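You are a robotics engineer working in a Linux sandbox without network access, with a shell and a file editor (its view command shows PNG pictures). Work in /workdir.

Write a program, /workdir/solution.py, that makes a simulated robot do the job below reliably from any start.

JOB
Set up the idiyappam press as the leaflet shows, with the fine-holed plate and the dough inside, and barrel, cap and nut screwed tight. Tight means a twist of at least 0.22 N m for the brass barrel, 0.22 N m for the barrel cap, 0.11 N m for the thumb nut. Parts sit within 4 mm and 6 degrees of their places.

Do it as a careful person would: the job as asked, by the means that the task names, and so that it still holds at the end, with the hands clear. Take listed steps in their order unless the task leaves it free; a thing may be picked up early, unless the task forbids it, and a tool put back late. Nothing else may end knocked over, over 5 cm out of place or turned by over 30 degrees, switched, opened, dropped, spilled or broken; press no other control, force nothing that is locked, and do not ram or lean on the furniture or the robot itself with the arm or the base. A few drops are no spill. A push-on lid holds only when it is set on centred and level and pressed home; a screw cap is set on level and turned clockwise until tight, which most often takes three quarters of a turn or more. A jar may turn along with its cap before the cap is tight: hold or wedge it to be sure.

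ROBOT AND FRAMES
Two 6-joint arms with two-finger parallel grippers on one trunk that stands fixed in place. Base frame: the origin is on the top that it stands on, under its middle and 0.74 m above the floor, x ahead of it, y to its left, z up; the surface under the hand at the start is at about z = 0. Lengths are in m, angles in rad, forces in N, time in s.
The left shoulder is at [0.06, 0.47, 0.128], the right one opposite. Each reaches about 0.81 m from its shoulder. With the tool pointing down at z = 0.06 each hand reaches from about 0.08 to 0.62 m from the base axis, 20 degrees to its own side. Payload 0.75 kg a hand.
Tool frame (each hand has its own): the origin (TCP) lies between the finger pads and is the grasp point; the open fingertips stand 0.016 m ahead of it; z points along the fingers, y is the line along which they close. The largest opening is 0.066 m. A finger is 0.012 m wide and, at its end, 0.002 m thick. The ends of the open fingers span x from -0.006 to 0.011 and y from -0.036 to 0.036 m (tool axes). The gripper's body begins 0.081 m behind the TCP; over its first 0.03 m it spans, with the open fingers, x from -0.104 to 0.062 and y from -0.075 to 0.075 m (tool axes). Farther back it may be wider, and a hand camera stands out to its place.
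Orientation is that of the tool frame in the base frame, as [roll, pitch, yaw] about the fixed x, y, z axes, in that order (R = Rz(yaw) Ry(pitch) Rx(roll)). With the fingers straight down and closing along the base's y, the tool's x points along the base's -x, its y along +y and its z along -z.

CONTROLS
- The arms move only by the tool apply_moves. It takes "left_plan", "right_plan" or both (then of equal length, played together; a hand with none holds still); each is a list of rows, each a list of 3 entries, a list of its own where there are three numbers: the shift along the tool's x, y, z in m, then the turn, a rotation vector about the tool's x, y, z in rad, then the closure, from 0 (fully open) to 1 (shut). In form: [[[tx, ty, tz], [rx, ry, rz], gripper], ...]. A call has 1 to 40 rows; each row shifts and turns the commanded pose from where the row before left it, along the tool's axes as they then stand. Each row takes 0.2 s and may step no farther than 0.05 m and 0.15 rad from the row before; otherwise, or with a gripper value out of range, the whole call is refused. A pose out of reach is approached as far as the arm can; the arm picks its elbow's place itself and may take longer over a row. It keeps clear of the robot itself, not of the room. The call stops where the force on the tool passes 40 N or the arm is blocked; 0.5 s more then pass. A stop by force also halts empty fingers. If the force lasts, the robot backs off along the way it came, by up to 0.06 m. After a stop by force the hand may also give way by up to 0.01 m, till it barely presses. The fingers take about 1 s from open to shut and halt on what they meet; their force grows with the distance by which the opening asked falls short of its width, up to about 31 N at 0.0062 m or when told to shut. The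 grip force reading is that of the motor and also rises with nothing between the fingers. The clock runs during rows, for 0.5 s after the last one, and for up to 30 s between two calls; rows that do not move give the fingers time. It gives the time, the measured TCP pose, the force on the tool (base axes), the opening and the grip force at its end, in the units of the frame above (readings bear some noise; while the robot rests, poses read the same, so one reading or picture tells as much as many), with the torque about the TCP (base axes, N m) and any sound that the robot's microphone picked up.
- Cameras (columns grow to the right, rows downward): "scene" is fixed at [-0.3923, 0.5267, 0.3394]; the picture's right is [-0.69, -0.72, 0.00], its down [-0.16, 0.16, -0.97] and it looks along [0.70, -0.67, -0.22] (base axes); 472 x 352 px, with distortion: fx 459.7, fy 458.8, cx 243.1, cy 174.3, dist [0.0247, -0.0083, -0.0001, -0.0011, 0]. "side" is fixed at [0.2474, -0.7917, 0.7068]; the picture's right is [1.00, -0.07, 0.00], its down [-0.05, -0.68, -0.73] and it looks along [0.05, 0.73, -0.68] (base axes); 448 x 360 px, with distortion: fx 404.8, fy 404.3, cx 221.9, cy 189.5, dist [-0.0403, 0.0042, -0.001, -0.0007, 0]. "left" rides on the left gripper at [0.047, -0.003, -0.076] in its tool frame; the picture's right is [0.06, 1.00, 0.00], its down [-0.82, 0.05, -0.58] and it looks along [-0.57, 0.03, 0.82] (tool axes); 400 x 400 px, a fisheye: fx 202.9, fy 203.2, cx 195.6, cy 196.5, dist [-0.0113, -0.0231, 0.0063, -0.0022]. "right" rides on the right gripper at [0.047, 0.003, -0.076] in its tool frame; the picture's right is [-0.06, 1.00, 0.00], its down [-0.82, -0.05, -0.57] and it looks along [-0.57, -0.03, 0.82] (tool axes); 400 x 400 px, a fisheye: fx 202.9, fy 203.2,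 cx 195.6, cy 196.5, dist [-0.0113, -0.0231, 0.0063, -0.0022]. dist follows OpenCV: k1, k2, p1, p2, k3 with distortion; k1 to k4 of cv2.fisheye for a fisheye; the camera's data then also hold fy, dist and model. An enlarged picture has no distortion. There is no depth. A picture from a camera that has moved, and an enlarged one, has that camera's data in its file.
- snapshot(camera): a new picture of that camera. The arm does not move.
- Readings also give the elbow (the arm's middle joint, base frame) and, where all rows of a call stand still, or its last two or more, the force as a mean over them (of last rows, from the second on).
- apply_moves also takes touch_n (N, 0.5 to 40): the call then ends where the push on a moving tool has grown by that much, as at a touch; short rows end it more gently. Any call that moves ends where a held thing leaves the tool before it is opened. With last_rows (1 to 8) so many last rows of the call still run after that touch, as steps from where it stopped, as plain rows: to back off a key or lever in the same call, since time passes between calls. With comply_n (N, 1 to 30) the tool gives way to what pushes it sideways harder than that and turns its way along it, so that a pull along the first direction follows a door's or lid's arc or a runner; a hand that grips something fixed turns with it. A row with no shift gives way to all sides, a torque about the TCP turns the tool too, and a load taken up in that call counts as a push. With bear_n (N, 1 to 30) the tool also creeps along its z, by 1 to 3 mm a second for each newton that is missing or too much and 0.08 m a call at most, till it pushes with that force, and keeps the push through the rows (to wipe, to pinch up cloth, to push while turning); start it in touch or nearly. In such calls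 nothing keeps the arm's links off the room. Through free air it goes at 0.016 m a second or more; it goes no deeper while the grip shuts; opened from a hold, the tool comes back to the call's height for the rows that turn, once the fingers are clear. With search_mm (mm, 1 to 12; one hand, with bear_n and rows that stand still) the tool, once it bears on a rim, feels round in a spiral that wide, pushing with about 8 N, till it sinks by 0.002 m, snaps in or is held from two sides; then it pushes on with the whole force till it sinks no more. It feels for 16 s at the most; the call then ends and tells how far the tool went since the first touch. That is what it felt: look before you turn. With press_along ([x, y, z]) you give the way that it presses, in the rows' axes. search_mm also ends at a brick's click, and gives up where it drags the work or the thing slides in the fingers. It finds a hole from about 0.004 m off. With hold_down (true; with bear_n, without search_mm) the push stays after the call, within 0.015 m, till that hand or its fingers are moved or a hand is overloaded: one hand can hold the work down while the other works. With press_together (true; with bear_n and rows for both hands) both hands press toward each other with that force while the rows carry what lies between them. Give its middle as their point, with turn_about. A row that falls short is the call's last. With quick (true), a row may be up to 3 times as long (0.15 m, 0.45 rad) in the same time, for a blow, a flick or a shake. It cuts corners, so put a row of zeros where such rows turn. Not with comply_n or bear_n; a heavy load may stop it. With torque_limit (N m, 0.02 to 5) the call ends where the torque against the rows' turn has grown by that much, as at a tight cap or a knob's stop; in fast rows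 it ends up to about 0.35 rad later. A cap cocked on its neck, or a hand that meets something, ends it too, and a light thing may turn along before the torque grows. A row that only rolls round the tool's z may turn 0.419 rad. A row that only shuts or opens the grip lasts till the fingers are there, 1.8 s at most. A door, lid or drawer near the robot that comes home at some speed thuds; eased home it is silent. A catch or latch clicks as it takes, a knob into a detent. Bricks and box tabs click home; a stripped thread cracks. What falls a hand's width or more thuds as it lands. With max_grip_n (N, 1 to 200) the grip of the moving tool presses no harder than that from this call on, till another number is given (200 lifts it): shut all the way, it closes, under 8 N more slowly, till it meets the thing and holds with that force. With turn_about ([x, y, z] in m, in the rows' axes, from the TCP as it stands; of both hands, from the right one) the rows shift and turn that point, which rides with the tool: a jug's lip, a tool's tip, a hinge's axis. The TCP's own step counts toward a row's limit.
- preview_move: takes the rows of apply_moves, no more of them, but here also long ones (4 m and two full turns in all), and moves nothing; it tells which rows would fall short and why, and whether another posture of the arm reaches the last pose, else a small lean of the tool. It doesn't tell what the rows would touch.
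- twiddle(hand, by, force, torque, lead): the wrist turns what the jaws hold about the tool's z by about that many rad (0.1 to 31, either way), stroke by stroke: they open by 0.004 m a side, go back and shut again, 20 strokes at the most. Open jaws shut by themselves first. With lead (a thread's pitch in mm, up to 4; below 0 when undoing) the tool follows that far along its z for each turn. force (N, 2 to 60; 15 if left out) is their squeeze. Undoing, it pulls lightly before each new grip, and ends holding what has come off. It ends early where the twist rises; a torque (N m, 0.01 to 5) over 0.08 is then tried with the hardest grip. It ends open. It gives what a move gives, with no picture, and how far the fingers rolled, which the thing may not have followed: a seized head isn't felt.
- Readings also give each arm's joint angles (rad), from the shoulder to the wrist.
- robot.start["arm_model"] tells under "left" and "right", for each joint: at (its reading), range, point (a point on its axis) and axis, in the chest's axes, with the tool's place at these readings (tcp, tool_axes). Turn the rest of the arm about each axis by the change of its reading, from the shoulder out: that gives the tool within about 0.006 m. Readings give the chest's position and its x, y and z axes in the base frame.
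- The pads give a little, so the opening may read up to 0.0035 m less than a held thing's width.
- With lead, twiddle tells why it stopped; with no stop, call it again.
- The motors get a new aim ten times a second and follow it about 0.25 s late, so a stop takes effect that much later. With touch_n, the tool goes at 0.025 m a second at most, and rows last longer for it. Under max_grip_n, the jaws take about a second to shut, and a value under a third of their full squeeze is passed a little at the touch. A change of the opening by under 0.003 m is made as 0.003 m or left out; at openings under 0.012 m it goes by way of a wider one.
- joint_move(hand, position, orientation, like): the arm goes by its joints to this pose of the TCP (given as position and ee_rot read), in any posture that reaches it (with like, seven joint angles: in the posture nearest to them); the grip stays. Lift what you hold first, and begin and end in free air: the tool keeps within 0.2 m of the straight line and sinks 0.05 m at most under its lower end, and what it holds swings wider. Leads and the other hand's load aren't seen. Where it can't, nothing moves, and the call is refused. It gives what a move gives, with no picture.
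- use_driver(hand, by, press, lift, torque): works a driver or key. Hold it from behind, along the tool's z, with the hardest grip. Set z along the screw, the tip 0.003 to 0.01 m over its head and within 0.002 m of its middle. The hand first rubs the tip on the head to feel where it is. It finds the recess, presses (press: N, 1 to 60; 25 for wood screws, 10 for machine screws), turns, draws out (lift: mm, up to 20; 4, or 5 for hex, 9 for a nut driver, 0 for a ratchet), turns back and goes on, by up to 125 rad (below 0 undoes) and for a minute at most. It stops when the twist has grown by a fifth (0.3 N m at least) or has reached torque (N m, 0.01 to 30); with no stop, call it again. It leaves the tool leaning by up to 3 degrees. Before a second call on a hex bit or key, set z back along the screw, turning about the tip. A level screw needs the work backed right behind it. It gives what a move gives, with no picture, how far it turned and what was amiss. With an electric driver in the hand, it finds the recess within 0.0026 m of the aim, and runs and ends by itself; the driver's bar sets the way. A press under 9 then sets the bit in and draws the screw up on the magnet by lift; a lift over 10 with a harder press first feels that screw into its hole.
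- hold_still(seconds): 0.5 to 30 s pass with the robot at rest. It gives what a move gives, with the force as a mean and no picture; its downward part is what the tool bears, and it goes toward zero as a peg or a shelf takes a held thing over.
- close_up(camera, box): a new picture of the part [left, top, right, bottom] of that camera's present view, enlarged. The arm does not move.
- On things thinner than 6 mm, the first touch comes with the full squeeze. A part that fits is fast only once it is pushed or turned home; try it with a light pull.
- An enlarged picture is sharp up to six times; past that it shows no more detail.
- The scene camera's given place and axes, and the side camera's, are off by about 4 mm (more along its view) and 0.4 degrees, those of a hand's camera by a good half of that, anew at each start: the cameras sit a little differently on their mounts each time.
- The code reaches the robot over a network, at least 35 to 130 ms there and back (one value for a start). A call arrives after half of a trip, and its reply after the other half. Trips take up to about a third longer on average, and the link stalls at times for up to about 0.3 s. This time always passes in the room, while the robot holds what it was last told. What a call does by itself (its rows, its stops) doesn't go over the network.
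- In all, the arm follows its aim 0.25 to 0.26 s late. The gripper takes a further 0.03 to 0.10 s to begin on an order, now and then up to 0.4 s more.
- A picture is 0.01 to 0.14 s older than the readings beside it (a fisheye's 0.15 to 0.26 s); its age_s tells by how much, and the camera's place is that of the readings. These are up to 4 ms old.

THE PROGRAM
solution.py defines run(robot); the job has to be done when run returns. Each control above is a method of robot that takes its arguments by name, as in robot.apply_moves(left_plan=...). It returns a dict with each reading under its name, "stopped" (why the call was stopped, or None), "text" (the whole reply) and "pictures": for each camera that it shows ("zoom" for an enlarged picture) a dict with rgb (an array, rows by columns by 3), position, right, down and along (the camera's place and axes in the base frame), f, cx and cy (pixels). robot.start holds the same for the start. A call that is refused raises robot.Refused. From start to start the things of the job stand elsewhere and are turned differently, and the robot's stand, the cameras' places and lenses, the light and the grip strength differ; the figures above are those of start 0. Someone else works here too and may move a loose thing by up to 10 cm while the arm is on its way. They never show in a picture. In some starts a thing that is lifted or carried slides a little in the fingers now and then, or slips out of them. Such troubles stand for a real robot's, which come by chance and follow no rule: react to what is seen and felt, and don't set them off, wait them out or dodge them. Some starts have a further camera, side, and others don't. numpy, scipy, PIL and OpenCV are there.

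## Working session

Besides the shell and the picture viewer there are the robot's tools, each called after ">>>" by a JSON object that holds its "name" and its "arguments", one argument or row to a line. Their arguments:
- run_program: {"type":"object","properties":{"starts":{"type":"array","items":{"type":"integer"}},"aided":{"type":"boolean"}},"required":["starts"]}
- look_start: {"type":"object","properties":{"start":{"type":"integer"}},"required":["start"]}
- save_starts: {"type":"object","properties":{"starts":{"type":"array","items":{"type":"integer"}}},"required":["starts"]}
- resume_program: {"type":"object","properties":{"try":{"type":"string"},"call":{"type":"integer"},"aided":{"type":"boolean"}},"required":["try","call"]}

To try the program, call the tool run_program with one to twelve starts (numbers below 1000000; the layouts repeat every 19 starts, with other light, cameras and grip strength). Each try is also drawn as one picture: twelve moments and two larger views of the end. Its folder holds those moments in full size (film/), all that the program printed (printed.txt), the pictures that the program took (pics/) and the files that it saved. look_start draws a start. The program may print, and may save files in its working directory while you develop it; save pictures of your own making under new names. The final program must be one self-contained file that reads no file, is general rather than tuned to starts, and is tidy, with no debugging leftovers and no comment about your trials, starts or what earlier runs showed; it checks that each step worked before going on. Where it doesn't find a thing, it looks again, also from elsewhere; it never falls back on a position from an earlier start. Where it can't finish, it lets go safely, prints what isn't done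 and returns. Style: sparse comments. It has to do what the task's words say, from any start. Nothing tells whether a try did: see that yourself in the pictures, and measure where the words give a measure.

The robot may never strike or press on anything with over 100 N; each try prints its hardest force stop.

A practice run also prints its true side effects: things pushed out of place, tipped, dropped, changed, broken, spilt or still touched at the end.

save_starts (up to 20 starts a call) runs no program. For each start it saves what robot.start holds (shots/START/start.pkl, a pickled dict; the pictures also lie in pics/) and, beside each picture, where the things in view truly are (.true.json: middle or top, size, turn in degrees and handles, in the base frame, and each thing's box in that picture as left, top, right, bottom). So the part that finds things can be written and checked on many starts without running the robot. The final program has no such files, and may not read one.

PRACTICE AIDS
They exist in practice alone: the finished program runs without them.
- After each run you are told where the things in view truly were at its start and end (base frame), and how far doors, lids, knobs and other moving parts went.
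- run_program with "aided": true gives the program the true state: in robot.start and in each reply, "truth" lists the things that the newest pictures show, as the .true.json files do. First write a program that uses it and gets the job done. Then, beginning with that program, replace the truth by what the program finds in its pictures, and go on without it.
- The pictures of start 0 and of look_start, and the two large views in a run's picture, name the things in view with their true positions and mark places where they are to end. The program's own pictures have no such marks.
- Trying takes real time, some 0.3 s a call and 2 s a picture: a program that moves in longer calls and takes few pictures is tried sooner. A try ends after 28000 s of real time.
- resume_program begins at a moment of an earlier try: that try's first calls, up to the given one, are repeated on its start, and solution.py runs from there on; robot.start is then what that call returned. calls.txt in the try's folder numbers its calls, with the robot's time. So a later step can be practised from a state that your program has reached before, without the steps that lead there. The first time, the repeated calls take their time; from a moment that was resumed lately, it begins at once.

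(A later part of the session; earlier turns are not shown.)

>>> {"name": "run_program", "arguments": {
  "starts": [33,27,31,25,91,75,48,43,68,39,61,36],
  "aided": true
}}

```text
start 33: the program ran to its end; ended at 1426 s after 834 calls; force stops 0; side effects: none; picture: runs/069_start33/film.png
truly, at the start (base frame, m): press stand middle [0.287, 0.013, 0.036], turned 94.0 degrees; fine-holed plate middle [0.464, 0.237, 0.026], turned -83.0 degrees; dough roll middle [0.272, 0.248, 0.027], turned -72.0 degrees; brass plunger middle [0.439, -0.252, 0.053], turned 102.0 degrees; cross handle middle [0.434, -0.355, 0.008], turned -155.0 degrees; brass barrel middle [0.405, 0.472, 0.029], turned 75.0 degrees; barrel cap middle [0.279, -0.21, 0.012], turned -177.0 degrees; thumb nut middle [0.251, -0.389, 0.01], turned -164.0 degrees; slotted plate middle [0.473, 0.157, 0.026], turned -53.0 degrees; steel saucer middle [0.272, 0.248, 0.006], turned -72.0 degrees; plate rest middle [0.464, 0.237, 0.011], turned -83.0 degrees; star plate middle [0.454, 0.316, 0.026], turned -83.0 degrees; leaflet middle [0.657, -0.039, 0.133], turned -91.0 degrees
truly, at the end (base frame, m): press stand middle [0.229, -0.013, 0.036], turned 95.0 degrees; fine-holed plate middle [0.229, -0.013, 0.072], turned -135.0 degrees; dough roll middle [0.227, -0.012, 0.099], turned 82.0 degrees; brass plunger middle [0.228, -0.013, 0.174], turned 32.0 degrees; cross handle middle [0.228, -0.013, 0.207], turned -146.0 degrees; brass barrel middle [0.229, -0.013, 0.1], turned -135.0 degrees; barrel cap middle [0.229, -0.013, 0.14], turned -154.0 degrees; thumb nut middle [0.228, -0.013, 0.224], turned 136.0 degrees; star plate middle [0.454, 0.316, 0.026], turned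 -83.0 degrees; steel saucer middle [0.272, 0.249, 0.006], turned -71.0 degrees; plate rest middle [0.464, 0.237, 0.011], turned -83.0 degrees; steel canister middle [0.69, 0.62, 0.068], turned -76.0 degrees; slotted plate middle [0.473, 0.157, 0.026], turned -53.0 degrees
Trouble: the stand is not where it was.
Trouble: the left arm was stopped on its way.
Trouble: the left arm was stopped on its way.
Trouble: the right arm was stopped on its way.
left to do: [] calls 834 t 1426 cpu 160

start 27: the program ran to its end; ended at 1116 s after 697 calls; force stops 1, the hardest at 40 N; side effects: press nut is still touched; picture: runs/069_start27/film.png
truly, at the start (base frame, m): press stand middle [0.276, 0.011, 0.036], turned -102.0 degrees; fine-holed plate middle [0.406, 0.279, 0.026], turned -93.0 degrees; dough roll middle [0.265, 0.39, 0.027], turned -75.0 degrees; brass plunger middle [0.425, -0.114, 0.053], turned -34.0 degrees; cross handle middle [0.212, -0.331, 0.008], turned -32.0 degrees; brass barrel middle [0.162, 0.207, 0.029], turned 140.0 degrees; barrel cap middle [0.221, -0.139, 0.012], turned -87.0 degrees; thumb nut middle [0.361, -0.242, 0.01], turned 86.0 degrees; slotted plate middle [0.401, 0.199, 0.026], turned -63.0 degrees; plate rest middle [0.406, 0.279, 0.011], turned -93.0 degrees; leaflet middle [0.615, 0.096, 0.133], turned -94.0 degrees; star plate middle [0.41, 0.359, 0.026], turned -93.0 degrees; steel saucer middle [0.265, 0.39, 0.006], turned -75.0 degrees
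truly, at the end (base frame, m): press stand middle [0.273, 0.037, 0.042], turned -108.0 degrees; fine-holed plate middle [0.271, 0.034, 0.078], turned -148.0 degrees; dough roll middle [0.271, 0.031, 0.104], turned -29.0 degrees; brass plunger middle [0.266, 0.025, 0.181], turned -60.0 degrees; cross handle middle [0.264, 0.02, 0.214], turned -151.0 degrees; brass barrel middle [0.27, 0.032, 0.106], turned -110.0 degrees; barrel cap middle [0.269, 0.029, 0.146], turned -129.0 degrees; thumb nut middle [0.263, 0.017, 0.238], turned -180.0 degrees; steel saucer middle [0.265, 0.39, 0.006], turned -75.0 degrees; star plate middle [0.41, 0.359, 0.026], turned -93.0 degrees; slotted plate middle [0.401, 0.199, 0.026], turned -63.0 degrees; plate rest middle [0.406, 0.279, 0.011], turned -93.0 degrees; leaflet middle [0.615, 0.096, 0.133], turned -94.0 degrees; steel canister middle [0.69, 0.62, 0.068], turned -76.0 degrees
Trouble: the stand is not where it was.
Trouble: the left arm was stopped on its way.
Trouble: the right hand cannot bring the nut over the press.
Trouble: the right arm cannot go straight to its place.
Trouble: the right arm cannot go straight to its place.
Trouble: the right arm cannot go straight to its place.
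Trouble: the right arm cannot go straight to its place.
left to do: ['nut'] calls 697 t 1116 cpu 122

start 31: the program ran to its end; ended at 948 s after 628 calls; force stops 0; side effects: none; picture: runs/069_start31/film.png
truly, at the start (base frame, m): press stand middle [0.258, -0.102, 0.036], turned 91.0 degrees; fine-holed plate middle [0.327, 0.137, 0.026], turned -86.0 degrees; dough roll middle [0.081, 0.272, 0.027], turned -108.0 degrees; brass plunger middle [0.191, -0.254, 0.053], turned -81.0 degrees; cross handle middle [0.331, -0.227, 0.008], turned 175.0 degrees; brass barrel middle [0.181, 0.082, 0.029], turned 9.0 degrees; barrel cap middle [0.36, -0.338, 0.012], turned 41.0 degrees; thumb nut middle [0.098, -0.281, 0.01], turned -91.0 degrees; slotted plate middle [0.333, 0.058, 0.026], turned -56.0 degrees; plate rest middle [0.327, 0.137, 0.011], turned -86.0 degrees; star plate middle [0.321, 0.217, 0.026], turned -86.0 degrees; leaflet middle [0.534, -0.151, 0.133], turned -87.0 degrees; steel saucer middle [0.081, 0.272, 0.006], turned -108.0 degrees
truly, at the end (base frame, m): press stand middle [0.258, -0.102, 0.036], turned 91.0 degrees; fine-holed plate middle [0.258, -0.102, 0.072], turned -30.0 degrees; dough roll middle [0.26, -0.102, 0.096], turned -4.0 degrees; brass plunger middle [0.258, -0.101, 0.17], turned -90.0 degrees; cross handle middle [0.259, -0.102, 0.203], turned -90.0 degrees; brass barrel middle [0.258, -0.102, 0.1], turned -105.0 degrees; barrel cap middle [0.258, -0.102, 0.14], turned -123.0 degrees; thumb nut middle [0.258, -0.101, 0.221], turned 54.0 degrees; steel canister middle [0.59, 0.52, 0.068], turned -76.0 degrees; star plate middle [0.321, 0.217, 0.026], turned -86.0 degrees; steel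 saucer middle [0.081, 0.272, 0.006], turned -108.0 degrees; plate rest middle [0.327, 0.137, 0.011], turned -86.0 degrees
left to do: [] calls 628 t 948 cpu 54

start 25: the program ran to its end; ended at 1210 s after 712 calls; force stops 0; side effects: none; picture: runs/069_start25/film.png
truly, at the start (base frame, m): press stand middle [0.223, -0.086, 0.036], turned 87.0 degrees; fine-holed plate middle [0.299, 0.144, 0.026], turned -90.0 degrees; dough roll middle [0.075, 0.196, 0.027], turned -117.0 degrees; brass plunger middle [0.138, -0.225, 0.053], turned -68.0 degrees; cross handle middle [0.363, -0.087, 0.008], turned 94.0 degrees; brass barrel middle [0.149, 0.047, 0.029], turned -1.0 degrees; barrel cap middle [0.195, -0.331, 0.012], turned -96.0 degrees; thumb nut middle [0.384, -0.345, 0.01], turned -144.0 degrees; slotted plate middle [0.298, 0.064, 0.026], turned -60.0 degrees; plate rest middle [0.299, 0.144, 0.011], turned -90.0 degrees; star plate middle [0.299, 0.224, 0.026], turned -90.0 degrees; leaflet middle [0.541, -0.122, 0.133], turned -85.0 degrees; steel saucer middle [0.075, 0.196, 0.006], turned -117.0 degrees
truly, at the end (base frame, m): press stand middle [0.223, -0.086, 0.036], turned 87.0 degrees; fine-holed plate middle [0.223, -0.086, 0.072], turned 90.0 degrees; dough roll middle [0.224, -0.086, 0.098], turned -43.0 degrees; brass plunger middle [0.223, -0.086, 0.172], turned -94.0 degrees; cross handle middle [0.223, -0.086, 0.205], turned 86.0 degrees; brass barrel middle [0.223, -0.086, 0.1], turned -118.0 degrees; barrel cap middle [0.223, -0.086, 0.14], turned -19.0 degrees; thumb nut middle [0.223, -0.086, 0.223], turned 91.0 degrees; star plate middle [0.299, 0.225, 0.026], turned -90.0 degrees; plate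 rest middle [0.299, 0.145, 0.011], turned -90.0 degrees; steel saucer middle [0.075, 0.196, 0.006], turned -117.0 degrees
Trouble: the dough is not where it was.
Trouble: the cap is not where it was.
left to do: [] calls 712 t 1210 cpu 93

start 91: the program ran to its end; ended at 1106 s after 738 calls; force stops 0; side effects: none; picture: runs/069_start91/film.png
truly, at the start (base frame, m): press stand middle [0.186, -0.031, 0.036], turned 105.0 degrees; fine-holed plate middle [0.292, 0.232, 0.026], turned -105.0 degrees; dough roll middle [0.102, 0.309, 0.027], turned -110.0 degrees; brass plunger middle [0.185, -0.215, 0.053], turned 27.0 degrees; cross handle middle [0.258, -0.302, 0.008], turned 99.0 degrees; brass barrel middle [0.124, 0.122, 0.029], turned -6.0 degrees; barrel cap middle [0.08, -0.259, 0.012], turned -73.0 degrees; thumb nut middle [-0.005, -0.356, 0.01], turned 56.0 degrees; steel canister middle [0.54, 0.57, 0.068], turned -76.0 degrees; star plate middle [0.313, 0.309, 0.026], turned -105.0 degrees; leaflet middle [0.495, -0.085, 0.133], turned -92.0 degrees; plate rest middle [0.292, 0.232, 0.011], turned -105.0 degrees; slotted plate middle [0.272, 0.154, 0.026], turned -75.0 degrees; steel saucer middle [0.102, 0.309, 0.006], turned -110.0 degrees
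truly, at the end (base frame, m): press stand middle [0.186, -0.031, 0.036], turned 104.0 degrees; fine-holed plate middle [0.187, -0.031, 0.072], turned -45.0 degrees; dough roll middle [0.188, -0.03, 0.098], turned -30.0 degrees; brass plunger middle [0.186, -0.03, 0.173], turned 125.0 degrees; cross handle middle [0.186, -0.03, 0.207], turned -135.0 degrees; brass barrel middle [0.186, -0.031, 0.1], turned -140.0 degrees; barrel cap middle [0.186, -0.031, 0.14], turned 115.0 degrees; thumb nut middle [0.186, -0.03, 0.224], turned -51.0 degrees; star plate middle [0.313, 0.309, 0.026], turned -105.0 degrees; steel canister middle [0.54, 0.57, 0.068], turned -76.0 degrees; plate rest middle [0.292, 0.232, 0.011], turned -105.0 degrees; steel saucer middle [0.102, 0.309, 0.006], turned -110.0 degrees; slotted plate middle [0.272, 0.154, 0.026], turned -75.0 degrees
Trouble: the nut is not seen on the press.
left to do: [] calls 738 t 1106 cpu 99

start 75: the program ran to its end; ended at 1108 s after 695 calls; force stops 0; side effects: none; picture: runs/069_start75/film.png
truly, at the start (base frame, m): press stand middle [0.39, -0.024, 0.036], turned -55.0 degrees; fine-holed plate middle [0.434, 0.298, 0.026], turned -89.0 degrees; dough roll middle [0.276, 0.32, 0.027], turned -111.0 degrees; brass plunger middle [0.158, -0.037, 0.053], turned 67.0 degrees; cross handle middle [0.395, -0.316, 0.008], turned 89.0 degrees; brass barrel middle [0.261, 0.197, 0.029], turned -164.0 degrees; barrel cap middle [0.192, -0.242, 0.012], turned 115.0 degrees; thumb nut middle [0.467, -0.172, 0.01], turned -89.0 degrees; slotted plate middle [0.435, 0.218, 0.026], turned -59.0 degrees; leaflet middle [0.641, -0.019, 0.133], turned -86.0 degrees; plate rest middle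 [0.434, 0.298, 0.011], turned -89.0 degrees; steel saucer middle [0.276, 0.32, 0.006], turned -111.0 degrees; star plate middle [0.432, 0.378, 0.026], turned -89.0 degrees
truly, at the end (base frame, m): press stand middle [0.358, -0.094, 0.036], turned -50.0 degrees; fine-holed plate middle [0.358, -0.094, 0.072], turned -46.0 degrees; dough roll middle [0.357, -0.093, 0.098], turned 117.0 degrees; brass plunger middle [0.357, -0.094, 0.173], turned -19.0 degrees; cross handle middle [0.357, -0.094, 0.207], turned -109.0 degrees; brass barrel middle [0.358, -0.094, 0.1], turned 110.0 degrees; barrel cap middle [0.358, -0.094, 0.14], turned 9.0 degrees; thumb nut middle [0.357, -0.094, 0.224], turned -65.0 degrees; star plate middle [0.432, 0.378, 0.026], turned -89.0 degrees; steel saucer middle [0.276, 0.32, 0.006], turned -111.0 degrees; plate rest middle [0.434, 0.298, 0.011], turned -89.0 degrees; slotted plate middle [0.435, 0.218, 0.026], turned -59.0 degrees; steel canister middle [0.69, 0.62, 0.068], turned -76.0 degrees
left to do: [] calls 695 t 1108 cpu 99

start 48: the program ran to its end; ended at 1211 s after 759 calls; force stops 0; side effects: none; picture: runs/069_start48/film.png
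truly, at the start (base frame, m): press stand middle [0.229, -0.105, 0.036], turned -178.0 degrees; fine-holed plate middle [0.279, 0.178, 0.026], turned -90.0 degrees; dough roll middle [0.059, 0.225, 0.027], turned -61.0 degrees; brass plunger middle [0.035, -0.298, 0.053], turned 178.0 degrees; cross handle middle [0.217, -0.359, 0.008], turned -175.0 degrees; brass barrel middle [0.11, 0.077, 0.029], turned -167.0 degrees; barrel cap middle [0.074, -0.127, 0.012], turned 30.0 degrees; thumb nut middle [0.262, -0.271, 0.01], turned 148.0 degrees; steel canister middle [0.54, 0.52, 0.068], turned -76.0 degrees; star plate middle [0.279, 0.258, 0.026], turned -90.0 degrees; plate rest middle [0.279, 0.178, 0.011], turned -90.0 degrees; slotted plate middle [0.278, 0.098, 0.026], turned -60.0 degrees
truly, at the end (base frame, m): press stand middle [0.229, -0.105, 0.036], turned -178.0 degrees; fine-holed plate middle [0.229, -0.105, 0.072], turned -42.0 degrees; dough roll middle [0.23, -0.107, 0.097], turned 5.0 degrees; brass plunger middle [0.228, -0.105, 0.171], turned -28.0 degrees; cross handle middle [0.229, -0.105, 0.205], turned -117.0 degrees; brass barrel middle [0.229, -0.105, 0.1], turned -104.0 degrees; barrel cap middle [0.229, -0.105, 0.14], turned -151.0 degrees; thumb nut middle [0.228, -0.105, 0.222], turned -54.0 degrees; steel canister middle [0.54, 0.52, 0.068], turned -76.0 degrees; star plate middle [0.279, 0.258, 0.026], turned -90.0 degrees; plate rest middle [0.279, 0.178, 0.011], turned -90.0 degrees; steel saucer middle [0.059, 0.225, 0.006], turned -61.0 degrees
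Trouble: the dough is not where it was.
Trouble: the right arm was stopped on its way.
Trouble: the nut is not where it was.
left to do: [] calls 759 t 1211 cpu 114

start 43: the program ran to its end; ended at 1165 s after 722 calls; force stops 0; side effects: none; picture: runs/069_start43/film.png
truly, at the start (base frame, m): press stand middle [0.188, 0.008, 0.036], turned 114.0 degrees; fine-holed plate middle [0.35, 0.253, 0.026], turned -92.0 degrees; dough roll middle [0.074, 0.281, 0.027], turned -120.0 degrees; brass plunger middle [0.206, -0.243, 0.053], turned -116.0 degrees; cross handle middle [0.338, -0.206, 0.008], turned 82.0 degrees; brass barrel middle [0.228, 0.213, 0.029], turned 169.0 degrees; barrel cap middle [0.123, -0.202, 0.012], turned -44.0 degrees; thumb nut middle [0.355, -0.057, 0.01], turned 155.0 degrees; slotted plate middle [0.347, 0.173, 0.026], turned -62.0 degrees; leaflet middle [0.523, -0.032, 0.133], turned -96.0 degrees; plate rest middle [0.35, 0.253, 0.011], turned -92.0 degrees; star plate middle [0.353, 0.333, 0.026], turned -92.0 degrees; steel saucer middle [0.074, 0.281, 0.006], turned -120.0 degrees
truly, at the end (base frame, m): press stand middle [0.203, 0.024, 0.036], turned 112.0 degrees; fine-holed plate middle [0.203, 0.024, 0.072], turned -16.0 degrees; dough roll middle [0.203, 0.026, 0.096], turned -92.0 degrees; brass plunger middle [0.203, 0.023, 0.171], turned 112.0 degrees; cross handle middle [0.202, 0.024, 0.204], turned 113.0 degrees; brass barrel middle [0.203, 0.024, 0.1], turned -142.0 degrees; barrel cap middle [0.203, 0.024, 0.14], turned 117.0 degrees; thumb nut middle [0.203, 0.023, 0.222], turned 146.0 degrees; star plate middle [0.353, 0.333, 0.026], turned -92.0 degrees; plate rest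 middle [0.35, 0.253, 0.011], turned -92.0 degrees; steel canister middle [0.59, 0.62, 0.068], turned -76.0 degrees; slotted plate middle [0.347, 0.173, 0.026], turned -62.0 degrees; steel saucer middle [0.074, 0.281, 0.006], turned -120.0 degrees
Trouble: the cap is not where it was.
left to do: [] calls 722 t 1165 cpu 101

start 68: the program ran to its end; ended at 1015 s after 667 calls; force stops 0; side effects: none; picture: runs/069_start68/film.png
truly, at the start (base frame, m): press stand middle [0.199, 0.04, 0.036], turned -77.0 degrees; fine-holed plate middle [0.354, 0.24, 0.026], turned -94.0 degrees; dough roll middle [0.159, 0.341, 0.027], turned -84.0 degrees; brass plunger middle [0.143, -0.321, 0.053], turned -7.0 degrees; cross handle middle [0.334, -0.183, 0.008], turned -3.0 degrees; brass barrel middle [0.229, 0.203, 0.029], turned 162.0 degrees; barrel cap middle [0.153, -0.124, 0.012], turned 37.0 degrees; thumb nut middle [0.23, -0.13, 0.01], turned -14.0 degrees; slotted plate middle [0.348, 0.161, 0.026], turned -64.0 degrees; plate rest middle [0.354, 0.24, 0.011], turned -94.0 degrees; star plate middle [0.359, 0.32, 0.026], turned -94.0 degrees; leaflet middle [0.524, 0.072, 0.133], turned -84.0 degrees; steel saucer middle [0.159, 0.341, 0.006], turned -84.0 degrees
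truly, at the end (base frame, m): press stand middle [0.2, 0.04, 0.036], turned -77.0 degrees; fine-holed plate middle [0.199, 0.04, 0.072], turned -60.0 degrees; dough roll middle [0.201, 0.04, 0.098], turned 16.0 degrees; brass plunger middle [0.2, 0.041, 0.173], turned 104.0 degrees; cross handle middle [0.2, 0.041, 0.207], turned -77.0 degrees; brass barrel middle [0.2, 0.04, 0.1], turned -128.0 degrees; barrel cap middle [0.2, 0.04, 0.14], turned 169.0 degrees; thumb nut middle [0.2, 0.041, 0.224], turned 87.0 degrees; star plate middle [0.359, 0.32, 0.026], turned -94.0 degrees; steel saucer middle [0.159, 0.341, 0.006], turned -84.0 degrees; plate rest middle [0.354, 0.24, 0.011], turned -94.0 degrees; steel canister middle [0.59, 0.62, 0.068], turned -76.0 degrees; slotted plate middle [0.348, 0.161, 0.026], turned -64.0 degrees
left to do: [] calls 667 t 1015 cpu 75

start 39: the program ran to its end; ended at 1349 s after 813 calls; force stops 0; side effects: none; picture: runs/069_start39/film.png
truly, at the start (base frame, m): press stand middle [0.233, 0.105, 0.036], turned -73.0 degrees; fine-holed plate middle [0.404, 0.346, 0.026], turned -96.0 degrees; dough roll middle [0.285, 0.378, 0.027], turned -96.0 degrees; brass plunger middle [0.461, 0.099, 0.053], turned -152.0 degrees; cross handle middle [0.54, -0.328, 0.008], turned 70.0 degrees; brass barrel middle [0.514, 0.313, 0.029], turned 51.0 degrees; barrel cap middle [0.239, -0.411, 0.012], turned -152.0 degrees; thumb nut middle [0.289, -0.076, 0.01], turned 165.0 degrees; slotted plate middle [0.396, 0.266, 0.026], turned -66.0 degrees; plate rest middle [0.404, 0.346, 0.011], turned -96.0 degrees; steel saucer middle [0.285, 0.378, 0.006], turned -96.0 degrees; leaflet middle [0.625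, -0.017, 0.133], turned -95.0 degrees; star plate middle [0.412, 0.426, 0.026], turned -96.0 degrees
truly, at the end (base frame, m): press stand middle [0.233, 0.106, 0.036], turned -73.0 degrees; fine-holed plate middle [0.233, 0.106, 0.072], turned -63.0 degrees; dough roll middle [0.234, 0.106, 0.098], turned -142.0 degrees; brass plunger middle [0.232, 0.106, 0.173], turned 106.0 degrees; cross handle middle [0.232, 0.106, 0.207], turned 107.0 degrees; brass barrel middle [0.233, 0.106, 0.1], turned 66.0 degrees; barrel cap middle [0.233, 0.106, 0.14], turned -50.0 degrees; thumb nut middle [0.232, 0.106, 0.224], turned -51.0 degrees; star plate middle [0.412, 0.426, 0.026], turned -96.0 degrees; steel saucer middle [0.285, 0.378, 0.006], turned -96.0 degrees; plate rest middle [0.404, 0.346, 0.011], turned -96.0 degrees; slotted plate middle [0.396, 0.266, 0.026], turned -66.0 degrees; steel canister middle [0.69, 0.62, 0.068], turned -76.0 degrees
Trouble: the left arm was stopped on its way.
Trouble: the right arm was stopped on its way.
Trouble: the cap is not where it was.
left to do: [] calls 813 t 1349 cpu 153

start 61: the program ran to its end; ended at 984 s after 669 calls; force stops 0; side effects: none; picture: runs/069_start61/film.png
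truly, at the start (base frame, m): press stand middle [0.234, 0.031, 0.036], turned 131.0 degrees; fine-holed plate middle [0.366, 0.3, 0.026], turned -93.0 degrees; dough roll middle [0.247, 0.365, 0.027], turned -91.0 degrees; brass plunger middle [0.121, -0.147, 0.053], turned 55.0 degrees; cross handle middle [0.186, -0.241, 0.008], turned -150.0 degrees; brass barrel middle [0.073, 0.209, 0.04], turned -71.0 degrees; barrel cap middle [0.366, -0.195, 0.012], turned 124.0 degrees; thumb nut middle [0.085, -0.069, 0.01], turned 110.0 degrees; slotted plate middle [0.361, 0.22, 0.026], turned -63.0 degrees; plate rest middle [0.366, 0.3, 0.011], turned -93.0 degrees; leaflet middle [0.546, -0.04, 0.133], turned -94.0 degrees; star plate middle [0.37, 0.38, 0.026], turned -93.0 degrees; steel saucer middle [0.247, 0.365, 0.006], turned -91.0 degrees
truly, at the end (base frame, m): press stand middle [0.234, 0.031, 0.036], turned 131.0 degrees; fine-holed plate middle [0.234, 0.032, 0.072], turned -33.0 degrees; dough roll middle [0.236, 0.031, 0.096], turned -46.0 degrees; brass plunger middle [0.234, 0.031, 0.169], turned -138.0 degrees; cross handle middle [0.234, 0.031, 0.203], turned 131.0 degrees; brass barrel middle [0.234, 0.031, 0.1], turned 140.0 degrees; barrel cap middle [0.234, 0.031, 0.14], turned -129.0 degrees; thumb nut middle [0.234, 0.031, 0.22], turned -136.0 degrees; star plate middle [0.37, 0.38, 0.026], turned -93.0 degrees; steel saucer middle [0.246, 0.365, 0.006], turned -91.0 degrees; plate rest middle [0.366, 0.3, 0.011], turned -93.0 degrees; steel canister middle [0.59, 0.62, 0.068], turned -76.0 degrees; slotted plate middle [0.361, 0.22, 0.026], turned -63.0 degrees
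left to do: [] calls 669 t 984 cpu 75

start 36: the program ran to its end; ended at 1007 s after 667 calls; force stops 0; side effects: none; picture: runs/069_start36/film.png
truly, at the start (base frame, m): press stand middle [0.332, 0.069, 0.036], turned -104.0 degrees; fine-holed plate middle [0.428, 0.302, 0.026], turned -103.0 degrees; dough roll middle [0.215, 0.354, 0.027], turned -69.0 degrees; brass plunger middle [0.372, -0.292, 0.053], turned 175.0 degrees; cross handle middle [0.411, -0.172, 0.008], turned 52.0 degrees; brass barrel middle [0.166, 0.192, 0.029], turned -47.0 degrees; barrel cap middle [0.362, -0.386, 0.012], turned -137.0 degrees; thumb nut middle [0.184, -0.182, 0.01], turned 48.0 degrees; slotted plate middle [0.41, 0.224, 0.026], turned -73.0 degrees; plate rest middle [0.428, 0.302, 0.011], turned -103.0 degrees; steel saucer middle [0.215, 0.354, 0.006], turned -69.0 degrees; star plate middle [0.446, 0.38, 0.026], turned -103.0 degrees; leaflet middle [0.647, -0.049, 0.133], turned -88.0 degrees
truly, at the end (base frame, m): press stand middle [0.332, 0.069, 0.036], turned -104.0 degrees; fine-holed plate middle [0.331, 0.068, 0.072], turned -105.0 degrees; dough roll middle [0.333, 0.068, 0.097], turned 14.0 degrees; brass plunger middle [0.332, 0.068, 0.171], turned 48.0 degrees; cross handle middle [0.331, 0.068, 0.204], turned 136.0 degrees; brass barrel middle [0.332, 0.069, 0.1], turned -134.0 degrees; barrel cap middle [0.332, 0.069, 0.14], turned 88.0 degrees; thumb nut middle [0.332, 0.068, 0.222], turned 176.0 degrees; star plate middle [0.446, 0.38, 0.026], turned -103.0 degrees; steel saucer middle [0.215, 0.354, 0.006], turned -69.0 degrees; plate rest middle [0.428, 0.302, 0.011], turned -103.0 degrees; slotted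 plate middle [0.41, 0.224, 0.026], turned -73.0 degrees; steel canister middle [0.69, 0.62, 0.068], turned -76.0 degrees
left to do: [] calls 667 t 1007 cpu 75
```

```bash
cd /workdir; cat dev/lg.py | head -30; python3 dev/lg.py 069 | cut -c1-260 | head -90
```

```text
"""lg.py run [from to]: full log of a call range; without range a digest"""
import sys,re,glob
for run in sorted(glob.glob('/workdir/runs/'+sys.argv[1]+'*')):
    try: L=open(run+'/log.txt').read().split('\n')[:-1]
    except OSError: print(run,'no log'); continue
    tidy=lambda l:re.sub(r' +',' ',l.replace('np.float64','')).replace('[ ','[').strip()[:190]
    print('#',run.split('/')[-1])
    if len(sys.argv)>2:
        for l in L:
            if int(sys.argv[2])<=int(l[:4])<=int(sys.argv[3]): print(tidy(re.sub(r"\w+ joints allow.*?\] \|",'',l)))
        continue
    out=[]; last=None
    for l in L:
        n=int(l[:4]); b=l[10:].strip()
        if b.startswith('== mount'): out.append(f'\n {n} {b[9:13]}:')
        elif b.startswith('== recover') and n: out.append(f'RECOVER@{n}')
        elif b.startswith('hop'): out.append(re.sub(r'hop .*? (left|right) tilt ',lambda m:m[1][0],tidy(b)).replace(' None',''))
        elif b.startswith('x '):
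            if b!=last: out.append(f'X@{n}<{b[2:]}>')
        elif b.startswith('-> stroke'):
            m=re.match(r'-> stroke \((.*?),(\w+)',b); out.append(f'{float(m[1]):.1f}'+'T'*(m[2]=='True'))
        elif b.startswith('fit') and float(re.search(r' q([\d.]+)',b)[1])<0.6: out.append(f'lowq@{n}({b[4:8]} {re.search(r" q([0-9.]+)",b)[1]})')
        elif b.startswith('wiggle'): out.append(f'W@{n}({b[7:]})')
        elif b.startswith('-> insert False'): out.append(f'BLOCKED@{n}')
        elif b.startswith('-> is_seated False'): out.append(f'UNSEATED@{n}')
        elif b.startswith('-> hole_count'): out.append('h'+b.split()[2])
        elif b.startswith('-> take_stock') and 'NONE' in b: out.append('missing:'+','.join(re.findall(r'(\S+) ?\S* NONE',b)))
        elif b.startswith(('!!','REFUSED')) and 'torque grew' not in b: out.append(f'!@{n}<'+re.sub(r"\w+ joints allow.*?\] \|",'',b[2:]).strip()[:110]+'>')
        last=b
    print(' '.join(out), '| end',L[-1][:10] if L else '')
# 069_start25
h0 h61 missing:-5] 
 61 fine: l15 
 90 barr: l60 5.2 5.2 5.2 0.4T 0.1T 
 185 doug: l30 lowq@190(doug 0.09) X@190<the dough is not where it was> RECOVER@190 
 242 doug: l30 
 283 plun: r0 
 320 cap:: r0 lowq@323(cap  0.11) X@323<the cap is not where it was> RECOVER@323 lowq@351(cap  0.45) lowq@351(cap  0.45) 
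 351 cap:: r0 5.2 5.2 5.2 0.3T 0.1T 
 460 hand: r0 
 495 nut:: r0 5.2 5.2 5.2 5.2 5.2 5.2 5.2 1.4T 0.1T 1.3T 0.1T | end  709 1202 
# 069_start27
h0 h61 
 61 fine: lowq@80(stan 0.23) X@80<the stand is not where it was> RECOVER@80 h0 h61 
 104 fine: l0 
 152 barr: l105 [270 176 34]L97 !@164<heard: thud | stopped in row 10 (left hand): the held thing left the tool; the commanded pose is now the measu> X@164<the left arm was stopped on its way> RECOVER@164 lowq@198(barr 0.32) 
 198 barr: l60 5.2 5.2 5.2 0.4T 0.1T 
 287 doug: l0 
 328 plun: r15 
 365 cap:: l15 [230 180 0]L0 l0 5.2 5.2 5.2 0.3T 0.1T 
 498 hand: r30 [420 40 0]L0 l0 
 552 nut:: r15 W@580(1.5>0.7 at 221) BLOCKED@582 W@599(2.1>1.1 at 221) BLOCKED@601 X@602<the right hand cannot bring the nut over the press> RECOVER@602 
 640 nut:: r15 W@669(1.2>-0.4 at 220) BLOCKED@671 W@690(2.3>0.3 at 220) BLOCKED@692 X@692<the right arm cannot go straight to its place> RECOVER@692 X@693<the right arm cannot go straight to its place> RECOVER@693 X@694<the right arm cannot go straight to its 
# 069_start31
h0 h61 
 61 fine: l15 
 90 barr: l60 5.2 5.2 5.2 0.2T 0.3T 
 184 doug: l30 W@214(2.9>0.8 at 132) 
 224 plun: r0 W@254(3.1>-1.7 at 133) 
 263 cap:: r0 W@288(2.8>-1.2 at 212) 5.2 5.2 5.2 0.1T 0.2T 
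 370 hand: r0 
 407 nut:: r15 5.2 5.2 5.2 5.2 5.2 5.2 5.2 1.6T 0.1T 1.2T 0.1T | end  625  941 
# 069_start33
h0 h61 
 62 fine: lowq@67(stan 0.14) X@67<the stand is not where it was> RECOVER@67 h1 h61 
 91 fine: l0 
 120 barr: l60 !@133<stopped in row 5 (left hand): the held thing left the tool; the commanded pose is now the measured one> X@133<the left arm was stopped on its way> RECOVER@133 lowq@167(barr 0.34) 
 167 barr: l60 5.2 5.2 5.2 0.4T 0.1T 
 269 doug: l0 !@282<heard: thud | stopped in row 8 (left hand): the held thing left the tool; the commanded pose is now the measur> X@282<the left arm was stopped on its way> RECOVER@282 
 316 doug: l45 [350 -100 0]L0 r0 
 373 plun: r0 
 409 cap:: r0 W@448(3.0>-1.3 at 165) 5.2 5.2 5.2 0.3T 0.1T 
 519 hand: r0 
 556 nut:: r0 !@565<stopped in row 5 (right hand): the held thing left the tool; the commanded pose is now the measured one> X@565<the right arm was stopped on its way> RECOVER@565 
 602 nut:: r140 [345 -328 14]L90 r40 [390 -260 0]L0 r0 5.2 5.2 5.2 5.2 5.2 5.2 5.2 1.7T 0.2T 1.1T 0.3T | end  831 1418 
# 069_start36
h0 h61 
 61 fine: l0 
 88 barr: l60 5.2 5.2 5.2 0.2T 0.2T 
 181 doug: l0 W@204(3.3>-1.4 at 142) 
 219 plun: r30 
 257 cap:: r0 [260 -60 0]L0 l0 W@311(3.2>-1.1 at 176) 5.2 5.2 5.2 0.2T 0.3T 
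 382 hand: r0 [260 -50 0]L0 l0 
 440 nut:: r30 5.2 5.2 5.2 5.2 5.2 5.2 5.2 1.5T 0.1T 1.5T 0.2T | end  664  998 
# 069_start39
h0 h61 
 61 fine: l0 
 91 barr: l60 !@104<stopped in row 4 (left hand): the held thing left the tool; the commanded pose is now the measured one> X@104<the left arm was stopped on its way> RECOVER@104 lowq@138(barr 0.34) 
 138 barr: l45 5.2 5.2 5.2 0.1T 0.2T 
 233 doug: l0 
 270 plun: l0 
 308 cap:: r0 [210 -40 0]L0 !@323<stopped in row 5 (right hand): the held thing left the tool; the commanded pose is now the measured one> X@323<the right arm was stopped on its way> RECOVER@323 lowq@357(cap  0.40) missing:-5] 
 357 cap:: r15 [340 30 0]L0 lowq@367(cap  0.29) lowq@369(cap  0.28) l0 lowq@377(cap  0.05) X@377<the cap is not where it was> RECOVER@377 missing:-5] 
 405 cap:: r0 [350 0 0]L0 l0 5.2 5.2 5.2 0.2T 0.2T 
 537 hand: r0 [230 -20 0]L0 l0 W@584(2.8>-1.5 at 211) 
 593 nut:: r30 5.2 5.2 5.2 5.2 5.2 5.2 5.2 1.6T 0.1T 1.4T 0.3T | end  810 1340 
# 069_start43
h0 h61 
 61 fine: l0 
 106 barr: l105 [230 156 34]L97 l60 5.2 5.2 5.2 0.3T 0.1T 
 211 doug: l15 
 250 plun: r15 W@280(2.5>0.9 at 139) 
 290 cap:: r15 [370 30 0]L0 lowq@294(cap  0.16) X@294<the cap is not where it was> RECOVER@294 lowq@322(cap  0.46) 
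 322 cap:: r30 [360 30 0]L0 l0 5.2 5.2 5.2 0.2T 0.1T 
 446 hand: r0 [340 0 0]L0 l0 
 504 nut:: r15 W@532(2.7>-0.4 at 219) 5.2 5.2 5.2 5.2 5.2 5.2 5.2 1.5T 0.1T 1.4T 0.1T | end  719 1156 
# 069_start48
h0 h61 
 61 fine: l15 
 91 barr: l120 [420 334 34]L97 lowq@106(barr 0.58) l60 5.2 5.2 5.2T 0.2T 
 194 doug: l120 [209 321 19]L90 lowq@199(doug 0.15) X@199<the dough is not where it was> RECOVER@199 
 218 doug: l30 W@249(3.8>-0.4 at 123) 
 259 plun: r30 !@273<heard: thud | stopped in row 9 (right hand): the held thing left the tool; the commanded pose is now the measu> X@273<the right arm was stopped on its way> RECOVER@273 
 307 plun: r60 [380 -280 0]L0 r0 
 359 cap:: r30 [350 -280 0]L0 r0 5.2 5.2 5.2 0.2T 0.3T 
 490 hand: r0 
 524 nut:: r0 lowq@529(nut  0.04) X@529<the nut is not where it was> RECOVER@529 
 560 nut:: r0 5.2 5.2 5.2 5.2 5.2 5.2 5.2 1.5T 0.1T 1.2T 0.1T | end  756 1204 
# 069_start61
h1 h61 
```

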